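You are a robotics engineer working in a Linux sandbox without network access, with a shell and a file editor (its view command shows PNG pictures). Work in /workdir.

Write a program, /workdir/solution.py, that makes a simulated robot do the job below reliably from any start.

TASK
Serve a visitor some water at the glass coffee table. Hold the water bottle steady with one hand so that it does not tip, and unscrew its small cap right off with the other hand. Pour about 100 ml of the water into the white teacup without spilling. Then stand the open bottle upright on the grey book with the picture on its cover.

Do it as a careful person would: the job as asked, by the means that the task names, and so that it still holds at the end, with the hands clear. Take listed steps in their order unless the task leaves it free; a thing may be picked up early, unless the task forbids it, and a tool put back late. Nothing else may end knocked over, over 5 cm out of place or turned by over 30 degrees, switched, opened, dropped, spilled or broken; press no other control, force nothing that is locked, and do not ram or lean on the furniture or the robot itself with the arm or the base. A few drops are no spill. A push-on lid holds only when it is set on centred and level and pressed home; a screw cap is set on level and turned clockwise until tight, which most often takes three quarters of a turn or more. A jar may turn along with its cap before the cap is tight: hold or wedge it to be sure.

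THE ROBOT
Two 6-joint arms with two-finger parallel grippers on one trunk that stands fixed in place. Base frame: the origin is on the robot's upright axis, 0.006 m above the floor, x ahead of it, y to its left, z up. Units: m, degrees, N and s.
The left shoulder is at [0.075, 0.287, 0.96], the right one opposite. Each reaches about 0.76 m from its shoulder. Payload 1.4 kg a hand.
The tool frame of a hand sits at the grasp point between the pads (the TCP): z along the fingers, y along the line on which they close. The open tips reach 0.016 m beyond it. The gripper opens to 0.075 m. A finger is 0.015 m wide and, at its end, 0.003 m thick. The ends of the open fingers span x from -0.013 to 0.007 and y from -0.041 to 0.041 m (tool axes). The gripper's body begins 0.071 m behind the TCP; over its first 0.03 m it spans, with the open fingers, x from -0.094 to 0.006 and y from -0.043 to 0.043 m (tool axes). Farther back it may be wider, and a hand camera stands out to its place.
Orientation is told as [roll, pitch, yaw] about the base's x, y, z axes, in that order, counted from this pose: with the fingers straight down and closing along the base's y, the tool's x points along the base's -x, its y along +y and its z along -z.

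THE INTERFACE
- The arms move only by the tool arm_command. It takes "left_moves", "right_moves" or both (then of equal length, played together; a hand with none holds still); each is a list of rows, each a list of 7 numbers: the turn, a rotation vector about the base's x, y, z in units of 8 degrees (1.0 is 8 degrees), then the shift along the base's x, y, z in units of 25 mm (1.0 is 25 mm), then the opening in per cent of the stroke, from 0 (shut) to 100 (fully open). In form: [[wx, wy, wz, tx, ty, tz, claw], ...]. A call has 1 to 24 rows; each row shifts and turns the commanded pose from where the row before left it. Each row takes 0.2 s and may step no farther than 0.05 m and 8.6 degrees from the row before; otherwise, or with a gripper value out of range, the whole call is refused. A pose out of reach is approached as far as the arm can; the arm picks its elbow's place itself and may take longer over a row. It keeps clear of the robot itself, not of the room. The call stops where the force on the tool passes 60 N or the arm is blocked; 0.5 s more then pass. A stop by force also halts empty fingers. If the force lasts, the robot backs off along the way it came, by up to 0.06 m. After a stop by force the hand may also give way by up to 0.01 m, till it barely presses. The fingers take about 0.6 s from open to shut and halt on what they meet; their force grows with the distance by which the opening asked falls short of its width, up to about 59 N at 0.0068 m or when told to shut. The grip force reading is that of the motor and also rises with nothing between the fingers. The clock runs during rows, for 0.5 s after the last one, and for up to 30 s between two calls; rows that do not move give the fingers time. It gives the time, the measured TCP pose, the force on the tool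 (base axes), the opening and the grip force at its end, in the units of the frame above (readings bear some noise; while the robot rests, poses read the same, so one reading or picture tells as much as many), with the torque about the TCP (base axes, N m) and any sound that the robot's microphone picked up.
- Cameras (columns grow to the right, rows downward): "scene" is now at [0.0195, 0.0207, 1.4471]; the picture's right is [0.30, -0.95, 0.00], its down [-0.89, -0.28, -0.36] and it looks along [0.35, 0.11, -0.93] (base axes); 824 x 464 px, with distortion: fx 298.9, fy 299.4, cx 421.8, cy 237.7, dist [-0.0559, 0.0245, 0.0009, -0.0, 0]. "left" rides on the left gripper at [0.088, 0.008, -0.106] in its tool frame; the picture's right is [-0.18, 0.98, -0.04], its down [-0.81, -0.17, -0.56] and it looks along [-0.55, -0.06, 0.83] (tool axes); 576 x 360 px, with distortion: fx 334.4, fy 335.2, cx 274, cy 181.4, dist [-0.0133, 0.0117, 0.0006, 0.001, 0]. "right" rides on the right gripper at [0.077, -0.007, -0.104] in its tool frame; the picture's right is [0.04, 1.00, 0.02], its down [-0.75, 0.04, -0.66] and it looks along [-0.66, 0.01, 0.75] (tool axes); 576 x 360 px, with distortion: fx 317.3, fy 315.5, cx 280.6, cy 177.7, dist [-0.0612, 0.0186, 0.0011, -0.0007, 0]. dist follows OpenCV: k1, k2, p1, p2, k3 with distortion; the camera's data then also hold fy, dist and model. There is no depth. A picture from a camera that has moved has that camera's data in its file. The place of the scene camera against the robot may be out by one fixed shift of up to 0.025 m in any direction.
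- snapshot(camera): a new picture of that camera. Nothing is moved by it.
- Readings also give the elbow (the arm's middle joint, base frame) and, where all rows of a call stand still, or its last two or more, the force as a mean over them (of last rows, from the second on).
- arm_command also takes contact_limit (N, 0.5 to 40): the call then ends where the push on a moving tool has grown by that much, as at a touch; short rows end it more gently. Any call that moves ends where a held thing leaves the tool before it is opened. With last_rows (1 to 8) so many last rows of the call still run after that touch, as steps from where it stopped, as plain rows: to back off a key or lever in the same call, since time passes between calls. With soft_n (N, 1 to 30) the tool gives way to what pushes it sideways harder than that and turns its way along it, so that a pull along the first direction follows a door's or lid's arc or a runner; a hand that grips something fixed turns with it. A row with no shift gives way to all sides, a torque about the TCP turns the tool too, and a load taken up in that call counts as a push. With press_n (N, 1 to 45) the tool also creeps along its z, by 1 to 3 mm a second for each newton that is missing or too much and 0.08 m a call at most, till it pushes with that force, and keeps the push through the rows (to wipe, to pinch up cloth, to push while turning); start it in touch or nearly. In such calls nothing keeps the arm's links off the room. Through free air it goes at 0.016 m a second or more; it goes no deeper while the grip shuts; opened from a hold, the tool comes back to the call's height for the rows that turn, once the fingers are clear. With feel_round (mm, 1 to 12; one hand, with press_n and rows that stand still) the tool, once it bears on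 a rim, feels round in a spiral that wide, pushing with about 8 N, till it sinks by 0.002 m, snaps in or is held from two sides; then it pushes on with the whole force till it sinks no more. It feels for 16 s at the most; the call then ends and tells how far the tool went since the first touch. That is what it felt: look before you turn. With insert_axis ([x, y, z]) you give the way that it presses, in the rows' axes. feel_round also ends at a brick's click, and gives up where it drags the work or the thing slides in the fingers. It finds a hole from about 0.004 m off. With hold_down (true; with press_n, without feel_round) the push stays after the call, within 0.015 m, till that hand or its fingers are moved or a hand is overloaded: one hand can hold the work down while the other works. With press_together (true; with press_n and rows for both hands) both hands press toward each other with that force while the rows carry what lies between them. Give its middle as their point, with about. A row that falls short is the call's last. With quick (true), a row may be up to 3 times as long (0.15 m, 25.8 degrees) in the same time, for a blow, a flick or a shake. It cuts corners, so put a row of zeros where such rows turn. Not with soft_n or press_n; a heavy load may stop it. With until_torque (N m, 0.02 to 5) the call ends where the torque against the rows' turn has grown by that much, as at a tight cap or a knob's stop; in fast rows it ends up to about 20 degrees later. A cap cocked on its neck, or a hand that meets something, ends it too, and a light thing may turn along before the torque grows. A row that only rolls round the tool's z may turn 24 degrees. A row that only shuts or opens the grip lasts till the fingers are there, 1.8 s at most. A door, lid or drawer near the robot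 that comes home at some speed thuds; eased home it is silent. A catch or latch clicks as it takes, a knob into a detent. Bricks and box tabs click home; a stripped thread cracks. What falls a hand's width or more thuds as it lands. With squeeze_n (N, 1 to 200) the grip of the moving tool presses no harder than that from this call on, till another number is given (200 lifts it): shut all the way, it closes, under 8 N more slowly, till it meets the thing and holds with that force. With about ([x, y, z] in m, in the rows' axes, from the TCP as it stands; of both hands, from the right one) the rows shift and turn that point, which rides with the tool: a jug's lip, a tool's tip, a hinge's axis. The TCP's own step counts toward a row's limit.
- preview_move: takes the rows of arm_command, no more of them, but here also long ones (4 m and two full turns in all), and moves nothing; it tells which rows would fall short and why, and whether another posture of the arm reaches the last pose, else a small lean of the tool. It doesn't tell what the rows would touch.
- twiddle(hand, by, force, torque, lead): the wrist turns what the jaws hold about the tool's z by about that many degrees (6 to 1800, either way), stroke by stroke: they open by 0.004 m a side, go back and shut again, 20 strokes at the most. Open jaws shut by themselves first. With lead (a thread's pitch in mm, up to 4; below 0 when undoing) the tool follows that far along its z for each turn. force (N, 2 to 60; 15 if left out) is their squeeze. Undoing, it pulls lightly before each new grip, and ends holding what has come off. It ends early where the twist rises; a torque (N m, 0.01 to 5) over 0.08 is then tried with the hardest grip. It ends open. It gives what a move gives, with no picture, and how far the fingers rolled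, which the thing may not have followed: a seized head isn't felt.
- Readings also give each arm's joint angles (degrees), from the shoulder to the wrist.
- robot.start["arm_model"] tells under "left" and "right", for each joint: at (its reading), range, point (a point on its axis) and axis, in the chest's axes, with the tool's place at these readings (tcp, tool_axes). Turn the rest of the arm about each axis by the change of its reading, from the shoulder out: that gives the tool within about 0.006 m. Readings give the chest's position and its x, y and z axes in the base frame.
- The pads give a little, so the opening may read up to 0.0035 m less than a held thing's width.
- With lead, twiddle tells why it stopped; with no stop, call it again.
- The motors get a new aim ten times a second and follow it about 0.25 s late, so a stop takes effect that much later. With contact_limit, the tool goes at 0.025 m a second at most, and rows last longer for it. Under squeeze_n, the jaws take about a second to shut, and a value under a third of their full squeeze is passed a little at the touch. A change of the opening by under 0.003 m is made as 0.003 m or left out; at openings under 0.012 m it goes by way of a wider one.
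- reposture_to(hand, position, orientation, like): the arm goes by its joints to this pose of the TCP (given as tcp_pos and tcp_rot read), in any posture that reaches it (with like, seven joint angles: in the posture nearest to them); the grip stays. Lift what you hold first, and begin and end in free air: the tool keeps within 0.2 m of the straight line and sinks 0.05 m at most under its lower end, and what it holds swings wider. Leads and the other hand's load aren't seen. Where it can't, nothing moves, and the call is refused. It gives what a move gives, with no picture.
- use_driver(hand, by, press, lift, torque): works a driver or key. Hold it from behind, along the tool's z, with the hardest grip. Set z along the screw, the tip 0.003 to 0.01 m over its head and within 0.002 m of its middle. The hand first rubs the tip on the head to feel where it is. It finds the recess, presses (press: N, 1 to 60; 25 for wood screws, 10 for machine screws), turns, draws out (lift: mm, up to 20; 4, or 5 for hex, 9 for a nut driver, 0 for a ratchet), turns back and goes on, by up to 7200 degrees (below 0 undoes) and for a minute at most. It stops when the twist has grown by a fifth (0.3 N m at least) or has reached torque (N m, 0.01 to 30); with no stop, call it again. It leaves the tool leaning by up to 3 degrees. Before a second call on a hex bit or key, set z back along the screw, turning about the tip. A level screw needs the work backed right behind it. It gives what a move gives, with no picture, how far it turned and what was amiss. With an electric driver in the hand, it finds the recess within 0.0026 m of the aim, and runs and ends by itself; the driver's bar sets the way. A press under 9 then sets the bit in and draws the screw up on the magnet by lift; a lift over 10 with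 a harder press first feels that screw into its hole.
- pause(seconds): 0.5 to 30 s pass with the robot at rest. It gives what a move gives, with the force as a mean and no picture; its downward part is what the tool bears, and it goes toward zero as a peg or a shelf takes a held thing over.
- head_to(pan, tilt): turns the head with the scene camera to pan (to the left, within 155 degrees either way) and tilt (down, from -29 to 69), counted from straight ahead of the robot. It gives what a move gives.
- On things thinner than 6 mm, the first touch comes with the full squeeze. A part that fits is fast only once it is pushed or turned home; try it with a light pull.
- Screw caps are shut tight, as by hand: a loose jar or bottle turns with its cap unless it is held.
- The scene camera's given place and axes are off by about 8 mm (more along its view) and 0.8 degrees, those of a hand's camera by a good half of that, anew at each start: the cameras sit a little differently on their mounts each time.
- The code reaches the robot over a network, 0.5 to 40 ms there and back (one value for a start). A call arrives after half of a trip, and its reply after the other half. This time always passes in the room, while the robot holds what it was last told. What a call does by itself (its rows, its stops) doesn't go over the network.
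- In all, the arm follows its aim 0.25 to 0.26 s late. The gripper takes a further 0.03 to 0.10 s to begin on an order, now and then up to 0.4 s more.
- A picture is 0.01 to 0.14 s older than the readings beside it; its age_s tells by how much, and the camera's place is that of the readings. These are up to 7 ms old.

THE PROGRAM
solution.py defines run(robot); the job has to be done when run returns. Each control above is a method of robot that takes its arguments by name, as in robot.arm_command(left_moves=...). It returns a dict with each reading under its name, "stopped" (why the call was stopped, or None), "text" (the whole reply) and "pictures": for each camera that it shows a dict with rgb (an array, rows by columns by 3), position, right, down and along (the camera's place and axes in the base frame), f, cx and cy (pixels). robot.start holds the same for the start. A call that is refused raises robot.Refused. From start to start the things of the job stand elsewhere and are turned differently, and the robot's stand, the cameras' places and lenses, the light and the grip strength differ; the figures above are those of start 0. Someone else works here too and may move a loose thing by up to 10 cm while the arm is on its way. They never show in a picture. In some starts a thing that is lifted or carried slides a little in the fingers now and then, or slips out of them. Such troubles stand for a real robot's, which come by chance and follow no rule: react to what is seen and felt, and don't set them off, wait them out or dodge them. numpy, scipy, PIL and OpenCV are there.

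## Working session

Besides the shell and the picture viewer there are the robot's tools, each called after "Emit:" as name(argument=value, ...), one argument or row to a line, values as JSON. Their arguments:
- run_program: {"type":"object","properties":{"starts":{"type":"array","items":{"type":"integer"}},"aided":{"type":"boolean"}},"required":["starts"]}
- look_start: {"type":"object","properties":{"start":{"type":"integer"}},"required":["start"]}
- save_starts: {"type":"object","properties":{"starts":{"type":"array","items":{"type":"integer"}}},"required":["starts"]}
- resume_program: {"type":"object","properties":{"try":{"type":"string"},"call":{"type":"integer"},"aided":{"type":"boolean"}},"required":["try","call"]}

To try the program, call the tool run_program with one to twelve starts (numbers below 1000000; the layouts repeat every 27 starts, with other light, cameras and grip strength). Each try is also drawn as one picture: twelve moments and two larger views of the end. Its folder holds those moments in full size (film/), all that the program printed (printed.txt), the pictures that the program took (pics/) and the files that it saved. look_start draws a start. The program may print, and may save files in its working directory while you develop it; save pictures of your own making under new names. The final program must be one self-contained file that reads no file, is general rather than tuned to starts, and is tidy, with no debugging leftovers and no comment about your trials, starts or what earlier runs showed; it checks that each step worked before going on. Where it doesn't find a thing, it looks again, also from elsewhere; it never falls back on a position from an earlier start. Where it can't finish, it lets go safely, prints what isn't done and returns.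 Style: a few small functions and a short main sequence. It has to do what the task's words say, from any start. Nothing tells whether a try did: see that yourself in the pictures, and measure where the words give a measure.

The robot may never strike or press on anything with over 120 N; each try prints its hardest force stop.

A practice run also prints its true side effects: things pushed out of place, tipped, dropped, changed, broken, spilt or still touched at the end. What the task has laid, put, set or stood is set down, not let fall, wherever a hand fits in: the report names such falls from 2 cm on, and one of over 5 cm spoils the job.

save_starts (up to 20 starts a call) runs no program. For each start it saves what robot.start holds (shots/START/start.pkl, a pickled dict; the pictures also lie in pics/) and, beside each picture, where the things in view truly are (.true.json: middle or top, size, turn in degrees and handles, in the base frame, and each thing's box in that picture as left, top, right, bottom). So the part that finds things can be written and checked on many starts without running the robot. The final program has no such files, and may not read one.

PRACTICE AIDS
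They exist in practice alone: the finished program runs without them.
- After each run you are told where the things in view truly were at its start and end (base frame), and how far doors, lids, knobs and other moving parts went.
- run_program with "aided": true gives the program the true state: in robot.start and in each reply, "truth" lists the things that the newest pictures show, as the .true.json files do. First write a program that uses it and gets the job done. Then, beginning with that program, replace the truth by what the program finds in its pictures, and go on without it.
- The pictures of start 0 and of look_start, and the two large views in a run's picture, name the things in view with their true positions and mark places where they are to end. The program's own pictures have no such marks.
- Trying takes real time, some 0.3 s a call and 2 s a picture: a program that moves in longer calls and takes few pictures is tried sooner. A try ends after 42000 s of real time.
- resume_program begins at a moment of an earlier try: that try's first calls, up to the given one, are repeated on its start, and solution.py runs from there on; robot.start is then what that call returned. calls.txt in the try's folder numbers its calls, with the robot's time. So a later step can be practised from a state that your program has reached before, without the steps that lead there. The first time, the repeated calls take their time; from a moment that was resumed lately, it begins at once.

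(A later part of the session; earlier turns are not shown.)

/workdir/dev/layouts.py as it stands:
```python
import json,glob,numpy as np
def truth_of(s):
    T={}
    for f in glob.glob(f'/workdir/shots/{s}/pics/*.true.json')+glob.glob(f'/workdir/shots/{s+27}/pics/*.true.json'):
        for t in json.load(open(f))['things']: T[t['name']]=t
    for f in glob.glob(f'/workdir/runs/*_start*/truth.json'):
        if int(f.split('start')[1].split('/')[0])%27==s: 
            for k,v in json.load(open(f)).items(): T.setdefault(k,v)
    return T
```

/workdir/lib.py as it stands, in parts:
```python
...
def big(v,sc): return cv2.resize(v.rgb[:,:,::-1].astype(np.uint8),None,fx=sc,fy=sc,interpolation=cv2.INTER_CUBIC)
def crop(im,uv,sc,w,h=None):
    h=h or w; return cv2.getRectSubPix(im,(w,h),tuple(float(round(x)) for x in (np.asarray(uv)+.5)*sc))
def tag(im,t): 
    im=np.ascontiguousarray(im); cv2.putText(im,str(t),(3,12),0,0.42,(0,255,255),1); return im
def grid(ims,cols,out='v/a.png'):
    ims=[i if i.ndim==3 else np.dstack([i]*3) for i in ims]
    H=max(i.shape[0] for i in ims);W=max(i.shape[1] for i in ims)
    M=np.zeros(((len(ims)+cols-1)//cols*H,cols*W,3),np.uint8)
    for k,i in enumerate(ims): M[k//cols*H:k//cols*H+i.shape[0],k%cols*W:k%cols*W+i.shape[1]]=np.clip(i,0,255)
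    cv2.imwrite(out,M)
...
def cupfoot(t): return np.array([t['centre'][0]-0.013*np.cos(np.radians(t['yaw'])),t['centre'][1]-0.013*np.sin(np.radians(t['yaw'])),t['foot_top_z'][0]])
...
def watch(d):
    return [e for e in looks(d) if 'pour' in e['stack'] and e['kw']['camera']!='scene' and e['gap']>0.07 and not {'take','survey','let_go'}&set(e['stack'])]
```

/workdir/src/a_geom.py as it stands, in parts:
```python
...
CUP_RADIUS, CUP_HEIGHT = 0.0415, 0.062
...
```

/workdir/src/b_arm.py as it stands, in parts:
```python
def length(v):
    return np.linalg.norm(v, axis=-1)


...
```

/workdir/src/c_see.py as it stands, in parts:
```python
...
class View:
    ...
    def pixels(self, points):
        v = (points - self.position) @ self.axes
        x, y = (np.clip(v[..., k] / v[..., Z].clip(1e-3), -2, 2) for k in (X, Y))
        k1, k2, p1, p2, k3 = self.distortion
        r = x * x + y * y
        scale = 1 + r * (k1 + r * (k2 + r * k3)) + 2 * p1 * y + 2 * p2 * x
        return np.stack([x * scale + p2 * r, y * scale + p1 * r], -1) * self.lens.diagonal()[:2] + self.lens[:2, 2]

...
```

View /workdir/v/a.png

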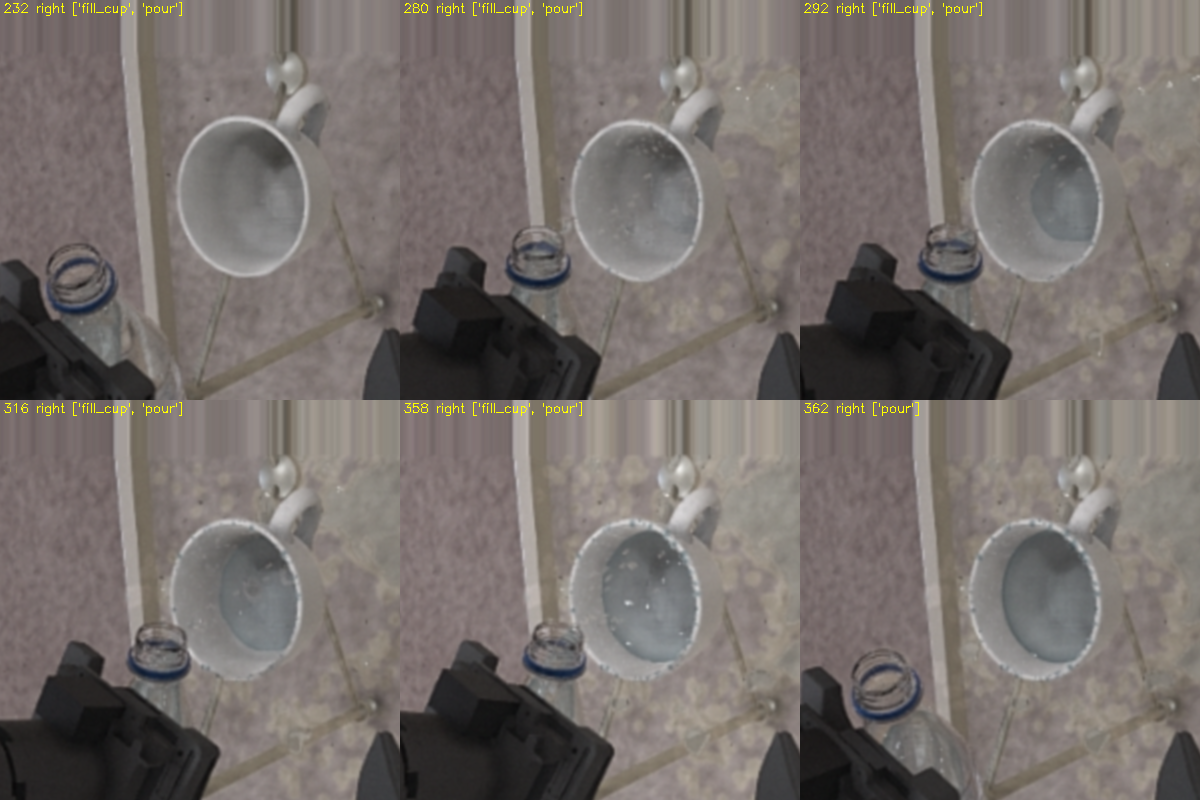

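```bash
cd /workdir && cat > t20.py <<'E'
exec(open('lib.py').read())
ims=[]
for d in sys.argv[1:]:
    A=watch('runs/'+d); W=[e for e in A if 'fill_cup' in e['stack']]; T0=truth_of(int(d[9:])%27); o=[]
    V={int(l.split()[0]):float(l.split()[3]) for l in open(f'runs/{d}/notes.txt') if ' tilt ' in l}
    for e in [next(e for e in W if V.get(e['i'],0)>2),W[-1]]:
        t=e['T']['water bottle']; a=np.radians(t['tilt']); o.append(f"t{t['tilt']} up{(t['centre'][2]+0.1065*np.cos(a)-0.011*np.sin(a)-cupfoot({**T0,**e['T']}['teacup'])[2]-CUP_HEIGHT)*1e3:.0f}")
    e=A[-1]; v=e['view']; c=e['world']['cup']+[0,0,.02]; k=length(c-v.position)*4.5
    ims.append(tag(crop(big(v,k),v.pixels(c),k,300),d[1:3]+'_'+d[9:]+' '+' '.join(o)))
grid(ims,4)
E
python t20.py 028_start{23,24,6,15,17} 025_start{9,5,21}
```

```text
(no output)
```

View /workdir/v/a.png

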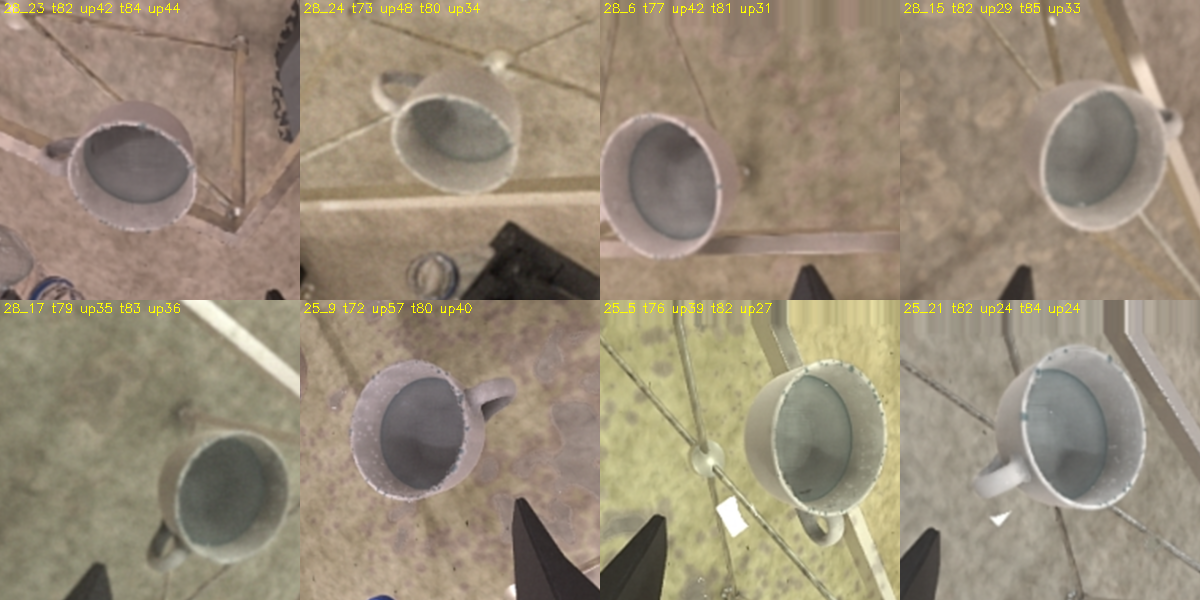

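```bash
cd /workdir && ls && cat build.sh && cat dev/sub.py && wc -l src/*.py && cat src/a_geom.py src/b_arm.py
```

```text
build.sh
dev
km.py
lib.py
mont.py
pics
runs
shots
solution.py
src
start0
t1.py
t10.py
t11.py
t12.py
t13.py
t14.py
t15.py
t16.py
t17.py
t18.py
t19.py
t2.py
t20.py
t3.py
t4.py
t5.py
t6.py
t7.py
t8.py
t9.py
tab.py
v
#!/bin/sh
# dev build: parts + logging (+ extra files given)
cd /workdir; cat src/*.py dev/aid.py "$@" > solution.py; python -c "import ast;ast.parse(open('solution.py').read())"
def sub(f,*pairs):
    f='/workdir/src/'+{'a':'a_geom','b':'b_arm','c':'c_see','d':'d_plan','e':'e_job'}[f]+'.py'
    s=open(f).read()
    for a,b in zip(pairs[::2],pairs[1::2]):
        if isinstance(a,tuple):
            i=s.index(a[0]); j=s.index(a[1],i+1) if a[1] else len(s); s=s[:i]+b+s[j:]
        else:
            assert a in s,(f,a); s=s.replace(a,b)
    open(f,'w').write(s)
  111 src/a_geom.py
  144 src/b_arm.py
  275 src/c_see.py
  241 src/d_plan.py
  494 src/e_job.py
 1265 total
import cv2
import numpy as np
from scipy import ndimage, optimize
from scipy.spatial.transform import Rotation

X, Y, Z = 0, 1, 2
RANDOM = np.random.default_rng(0)

# Sizes of the things (m). The table's height is a first guess that the hand cameras correct.
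TABLE_HALF, TABLE_HEIGHT = np.array([0.458, 0.261]), 0.41
BOOK_HALF, BOOKS_HEIGHT = np.array([0.133, 0.103]), 0.065
BOTTLE_HEIGHT, CAP_MIDDLE, NECK_RING, LABEL_MIDDLE, LABEL_RADIUS = 0.213, 0.2095, 0.199, 0.08, 0.0308
CUP_RADIUS, CUP_HEIGHT = 0.0415, 0.062
CUP_INSIDE = np.array([[0, 10, 20, 32, 38, 44, 50, 55, 57], [39.5, 38.7, 37.8, 36.7, 35.5, 32, 26, 18, 0]]) / 1000  # depth, radius

# ---------------------------------------------------------------- poses and arm geometry
# A pose is a 4 x 4 matrix in the base frame. These functions also take whole arrays of them.

JOINT_LOW = np.array([-148, -88, 14, -88, 2, -118])
JOINT_HIGH = np.array([173, 118, 142, 88, 178, 118])
STIFFNESS = np.array([80, 80, 80, 10, 10, 10])  # N m / rad
FRICTION = np.array([0.12, 0.6, 0.35, 0.2, 0.2, 0.25])  # degrees by which the joints trail

# Balls that cover an arm: link (forearm, wrist, tool), place on that link, radius.
BALLS = np.array(
    [[0, 0, 0, 0, 0.06], [0, 0.07, 0, 0.06, 0.05], [0, 0.13, 0, 0.06, 0.04],
     [0, 0.19, 0, 0.06, 0.04], [0, 0.245, 0, 0.06, 0.045], [1, 0.07, 0, 0.06, 0.04],
     [2, -0.044, 0, -0.17, 0.04], [2, -0.044, 0, -0.125, 0.04],
     [2, 0.072, 0, -0.11, 0.03], [2, 0.04, 0, -0.095, 0.02]]
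    + [[2, x, s * y, z, r] for x, y, z, r in [(-0.02, 0.025, -0.08, 0.03), (-0.07, 0.025, -0.08, 0.025),
                                              (-0.015, 0.04, -0.03, 0.018), (0, 0.038, 0.005, 0.008)]
       for s in (1, -1)])


def vec(x, y, z):
    return np.stack(np.broadcast_arrays(x, y, z), -1).astype(float)


def shift(p):
    pose = np.zeros(np.shape(p)[:-1] + (4, 4)) + np.eye(4)
    pose[..., :3, 3] = p
    return pose


def turn(axis, degrees):
    pose = np.zeros(np.shape(degrees) + (4, 4)) + np.eye(4)
    i, j, a = (axis + 1) % 3, (axis + 2) % 3, np.radians(degrees)
    pose[..., i, i] = pose[..., j, j] = np.cos(a)
    pose[..., j, i], pose[..., i, j] = np.sin(a), -np.sin(a)
    return pose


def up(height):
    return shift(vec(0, 0, height))


def place(pose):
    return pose[..., :3, 3]


def pointing(yaw, pitch):
    """Hand with its fingers toward yaw and pitched down, jaws level and camera underneath."""
    return turn(Z, yaw) @ turn(Y, np.add(pitch, 90))


def links(side, q):
    """Forearm, wrist and tool poses at joint angles q; side is 1 for the left arm, -1 for the right."""
    q = np.moveaxis(np.asarray(q, float), -1, 0)
    forearm = (shift([0.06, 0.3 * side, 0.96]) @ turn(Z, -side * q[0]) @ shift([0.02, 0, 0])
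               @ turn(Y, q[1]) @ up(0.264) @ turn(Y, q[2] - 90))
    wrist = forearm @ shift([0.245, 0, 0.06]) @ turn(Y, q[3])
    tool = (wrist @ shift([0.074, 0, 0]) @ turn(Z, side * (q[4] - 90)) @ turn(X, -side * q[5])
            @ turn(Y, 90) @ shift([0.044, 0, 0.1663]))
    return forearm, wrist, tool


def joints(side, pose):
    """Joint angles that give a tool pose; see slack for whether the arm has them."""
    x, y, z = (pose[..., :3, k] for k in range(3))
    w = place(pose) - 0.044 * x - 0.1663 * z - [0.06, 0.3 * side, 0.96]
    swing = np.arctan2(w[..., Y], w[..., X])
    across = [v[..., Y] * np.cos(swing) - v[..., X] * np.sin(swing) for v in (x, y, z)]
    pitch = np.arctan2(z[..., X] * np.cos(swing) + z[..., Y] * np.sin(swing), -z[..., Z])
    out = np.hypot(w[..., X], w[..., Y]) - 0.02 - 0.074 * np.sin(pitch)
    high = w[..., Z] + 0.074 * np.cos(pitch)
    upper, fore = 0.264, np.hypot(0.245, 0.06)
    stretch = (out ** 2 + high ** 2 - upper ** 2 - fore ** 2) / (2 * upper * fore)
    bend = np.arccos(np.clip(stretch, -1, 1)) - np.sqrt(2 * np.maximum(stretch - 1, 0))
    shoulder = np.arctan2(out, high) - np.arctan2(fore * np.sin(bend), upper + fore * np.cos(bend))
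    elbow = bend + np.arctan2(0.06, 0.245)
    return np.degrees(np.stack([-side * swing, shoulder, elbow, np.pi - pitch - shoulder - elbow,
                                np.pi / 2 + side * np.arcsin(np.clip(across[Z], -1, 1)),
                                -side * np.arctan2(across[X], across[Y])], -1))


def upper_limits(q):
    """Highest joint angles; swung inward, the upper arm meets the shoulder plate before its joint's end."""
    return JOINT_HIGH - np.eye(6)[1] * 1.2 * (q[..., :1] - 47).clip(0)


def slack(q):
    """Degrees that are left to the nearest joint limit; below zero where the pose is out of reach."""
    low, high = q - JOINT_LOW, upper_limits(q) - q
    low[..., 2] *= abs(low[..., 2]) / 160  # the last degrees of a stretched elbow add little reach
    return np.minimum(low * [1, 1, 1, 0.7, 0.5, 1], high * [1, 2, 1, 1, 0.5, 1]).min(-1)


def balls(side, q):
    """Centres of the balls that cover the arm."""
    frames = np.stack(links(side, q), -3)[..., BALLS[:, 0].astype(int), :, :]
    return place(frames) + np.einsum("...ij,...j", frames[..., :3, :3], BALLS[:, 1:4])


def length(v):
    return np.linalg.norm(v, axis=-1)


def unit(v):
    return v / length(v)[..., None]


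def between(start, end, count=40):
    """Poses along the straight way from start to end."""
    t = np.linspace(0, 1, count)[:, None]
    poses = shift(place(start) + t * (place(end) - place(start)))
    twist = Rotation.from_matrix(end[:3, :3] @ start[:3, :3].T).as_rotvec()
    poses[:, :3, :3] = Rotation.from_rotvec(t * twist).as_matrix() @ start[:3, :3]
    return poses


def steps(poses):
    """Turns (rotation vectors in degrees) and shifts from each pose to the next."""
    turns = poses[1:, :3, :3] @ poses[:-1, :3, :3].swapaxes(1, 2)
    return Rotation.from_matrix(turns).as_rotvec(degrees=True), np.diff(place(poses), axis=0)


# ---------------------------------------------------------------- moving an arm

class Trouble(Exception):
    """A step did not work."""


class Arm:
    def __init__(self, robot, name, side):
        self.robot, self.name, self.side = robot, name, side
        self.reply, self.other = robot.start, None
        self.goal = self.pose  # where the hand is meant to be
        self.aim = self.pose  # what the motors were last told
        self.claw = 100
        self.offset = vec(0.01, 0.011 * side, 0)  # from where this arm finds a thing to where the other one does
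        self.load = 0  # newtons that the hand bears
        self.drag = self.trim = 0  # degrees by which the joints are led: for their friction, and for what else is left
        self.eye = find_eye_error(robot.snapshot(camera=name)["pictures"][name], self.pose)

    def reading(self, key):
        return self.reply[f"{self.name}_{key}"]

    @property
    def pose(self):
        pose = shift(self.reading("tcp_pos"))
        pose[:3, :3] = Rotation.from_euler("xyz", self.reading("tcp_rot"), degrees=True).as_matrix() * [-1, 1, -1]
        return pose

    def levers(self, q):
        """Change of the hand's pose for each radian of each joint."""
        poses = links(self.side, q + 0.01 * np.eye(7, 6))[2]
        return (poses[:6] - poses[6]) / np.radians(0.01)

    def send(self, aims, **options):
        """Give the motors these aims, one after the other."""
        poses = [self.aim]
        for aim, turned, shifted in zip(aims, *steps(np.array([self.aim, *aims]))):
            poses += list(between(poses[-1], aim, int(max(length(turned) / 8.4, length(shifted) / 0.048)) + 2)[1:])
        for first in range(0, len(poses) - 1, 24):
            turns, shifts = steps(np.array(poses[first:first + 25]))
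            moves = {self.name + "_moves": np.c_[turns / 8, shifts / 0.025, [self.claw] * len(turns)].tolist()}
            if not options and "fall short" in self.robot.preview_move(**moves)["text"]:
                self.goal = self.pose
                raise Trouble(f"the {self.name} arm would not get there")
            self.reply = self.other.reply = self.robot.arm_command(**moves, **options)
            self.aim = poses[first + len(turns)]
            if self.reply["stopped"] or "out of reach" in self.reply["text"]:
                for arm in [self, self.other] if self.reply["stopped"] else [self]:
                    arm.goal = arm.aim = arm.pose
                raise Trouble(f"the {self.name} arm was stopped: {self.reply['stopped'] or 'out of reach'}")

    def aim_for(self, q, step):
        """What the motors have to be told for the joints to make this step and come to rest at q."""
        self.drag = (self.drag + 4 * step).clip(-FRICTION, FRICTION)
        sag = np.degrees(self.levers(q)[:, Z, 3] * self.load / STIFFNESS)
        q = q + sag + self.drag + self.trim
        return links(self.side, q.clip(JOINT_LOW + 0.3, upper_limits(q) - 0.3))[2]

    def follow(self, poses, speed=0.1, weight=0):
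        """Go along closely spaced poses, easing in and out, and take up a weight on the way."""
        q = joints(self.side, poses)
        if slack(q).min() < min(0, slack(q[0])) - 2.5:
            raise Trouble(f"the {self.name} arm cannot reach that far")
        turns, shifts = steps(poses)
        gone = np.r_[0, np.cumsum(np.maximum(length(shifts), length(turns) * 0.005) + 1e-9)]
        row = np.arange(np.ceil(gone[-1] / (0.2 * speed)) + 2) + 1
        marks = np.r_[0, np.cumsum(np.minimum(np.minimum(row, row[::-1]), 3))]
        q = np.stack([np.interp(marks / marks[-1] * gone[-1], gone, angle) for angle in q.T], -1)
        self.goal, aims = poses[-1], []
        for angles, step in zip(q[1:], np.diff(q, axis=0)):
            self.trim = self.trim * np.exp(-length(step) / 60)
            self.load += weight / len(row)
            aims.append(self.aim_for(angles, step))
        self.send(aims)

    def line(self, pose, speed=0.08, weight=0):
        self.follow(between(self.goal, pose), speed, weight)

    def raised(self, pose):
        """The pose, or one a little higher where the arm does not reach so low."""
        poses = up(np.linspace(0, 0.025, 11)) @ pose
        return poses[np.argmax(slack(joints(self.side, poses)) > 1)]

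    def settle(self):
        """Take out what friction and sag have left between the hand and its goal."""
        q, weights = joints(self.side, self.goal), [0.1, 0.1, 0.1, 1]
        levers = (self.levers(q) * weights).reshape(6, -1)
        for gain in (0.8, 0.6, 0.5):
            miss = ((self.goal - self.pose) * weights).ravel()
            if length(miss) < 0.0028:
                break
            error = np.linalg.solve(levers @ levers.T + 0.06 ** 2 * np.eye(6), np.degrees(levers @ miss))
            self.trim = self.trim + gain * error
            self.trim /= max(1, abs(self.trim).max() / 2.5)
            self.send([self.aim_for(q, gain * error)])

    def lower(self, depth):
        """Go down until what the hand carries stands on something, and leave its weight there."""
        drops, lags = np.arange(0, depth, 0.004), []
        q = joints(self.side, up(-drops) @ self.goal)
        for drop, angles, step in zip(drops[1:], q[1:], np.diff(q, axis=0)):
            self.goal = links(self.side, angles)[2]
            self.send([self.aim_for(angles, step)] * 2)
            lags.append(self.pose[Z, 3] + drop)
            if lags[-1] - min(lags[-5:]) > 0.007 and len(lags) > 3:
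                self.goal, self.load, self.drag, self.trim = self.pose, 0, 0, 0
                return self.send(between(self.aim, self.aim_for(joints(self.side, self.goal), 0 * step), 5)[1:])
        raise Trouble("there is nothing under the hand")

    def fingers(self, claw, squeeze=25):
        """Open or shut the fingers; gives the gap at which they end."""
        self.claw = claw
        self.send([self.aim] * 4, squeeze_n=squeeze)
        return self.reading("finger_gap")

    def look(self):
        picture = self.robot.snapshot(camera=self.name)["pictures"][self.name]
        if self.reading("finger_gap") > 0.0745:
            self.eye = max(self.eye, find_eye_error(picture, self.pose), key=lambda found: found[1])
        return View(picture, shift(self.pose[:3, :3] @ self.eye[0]))
```

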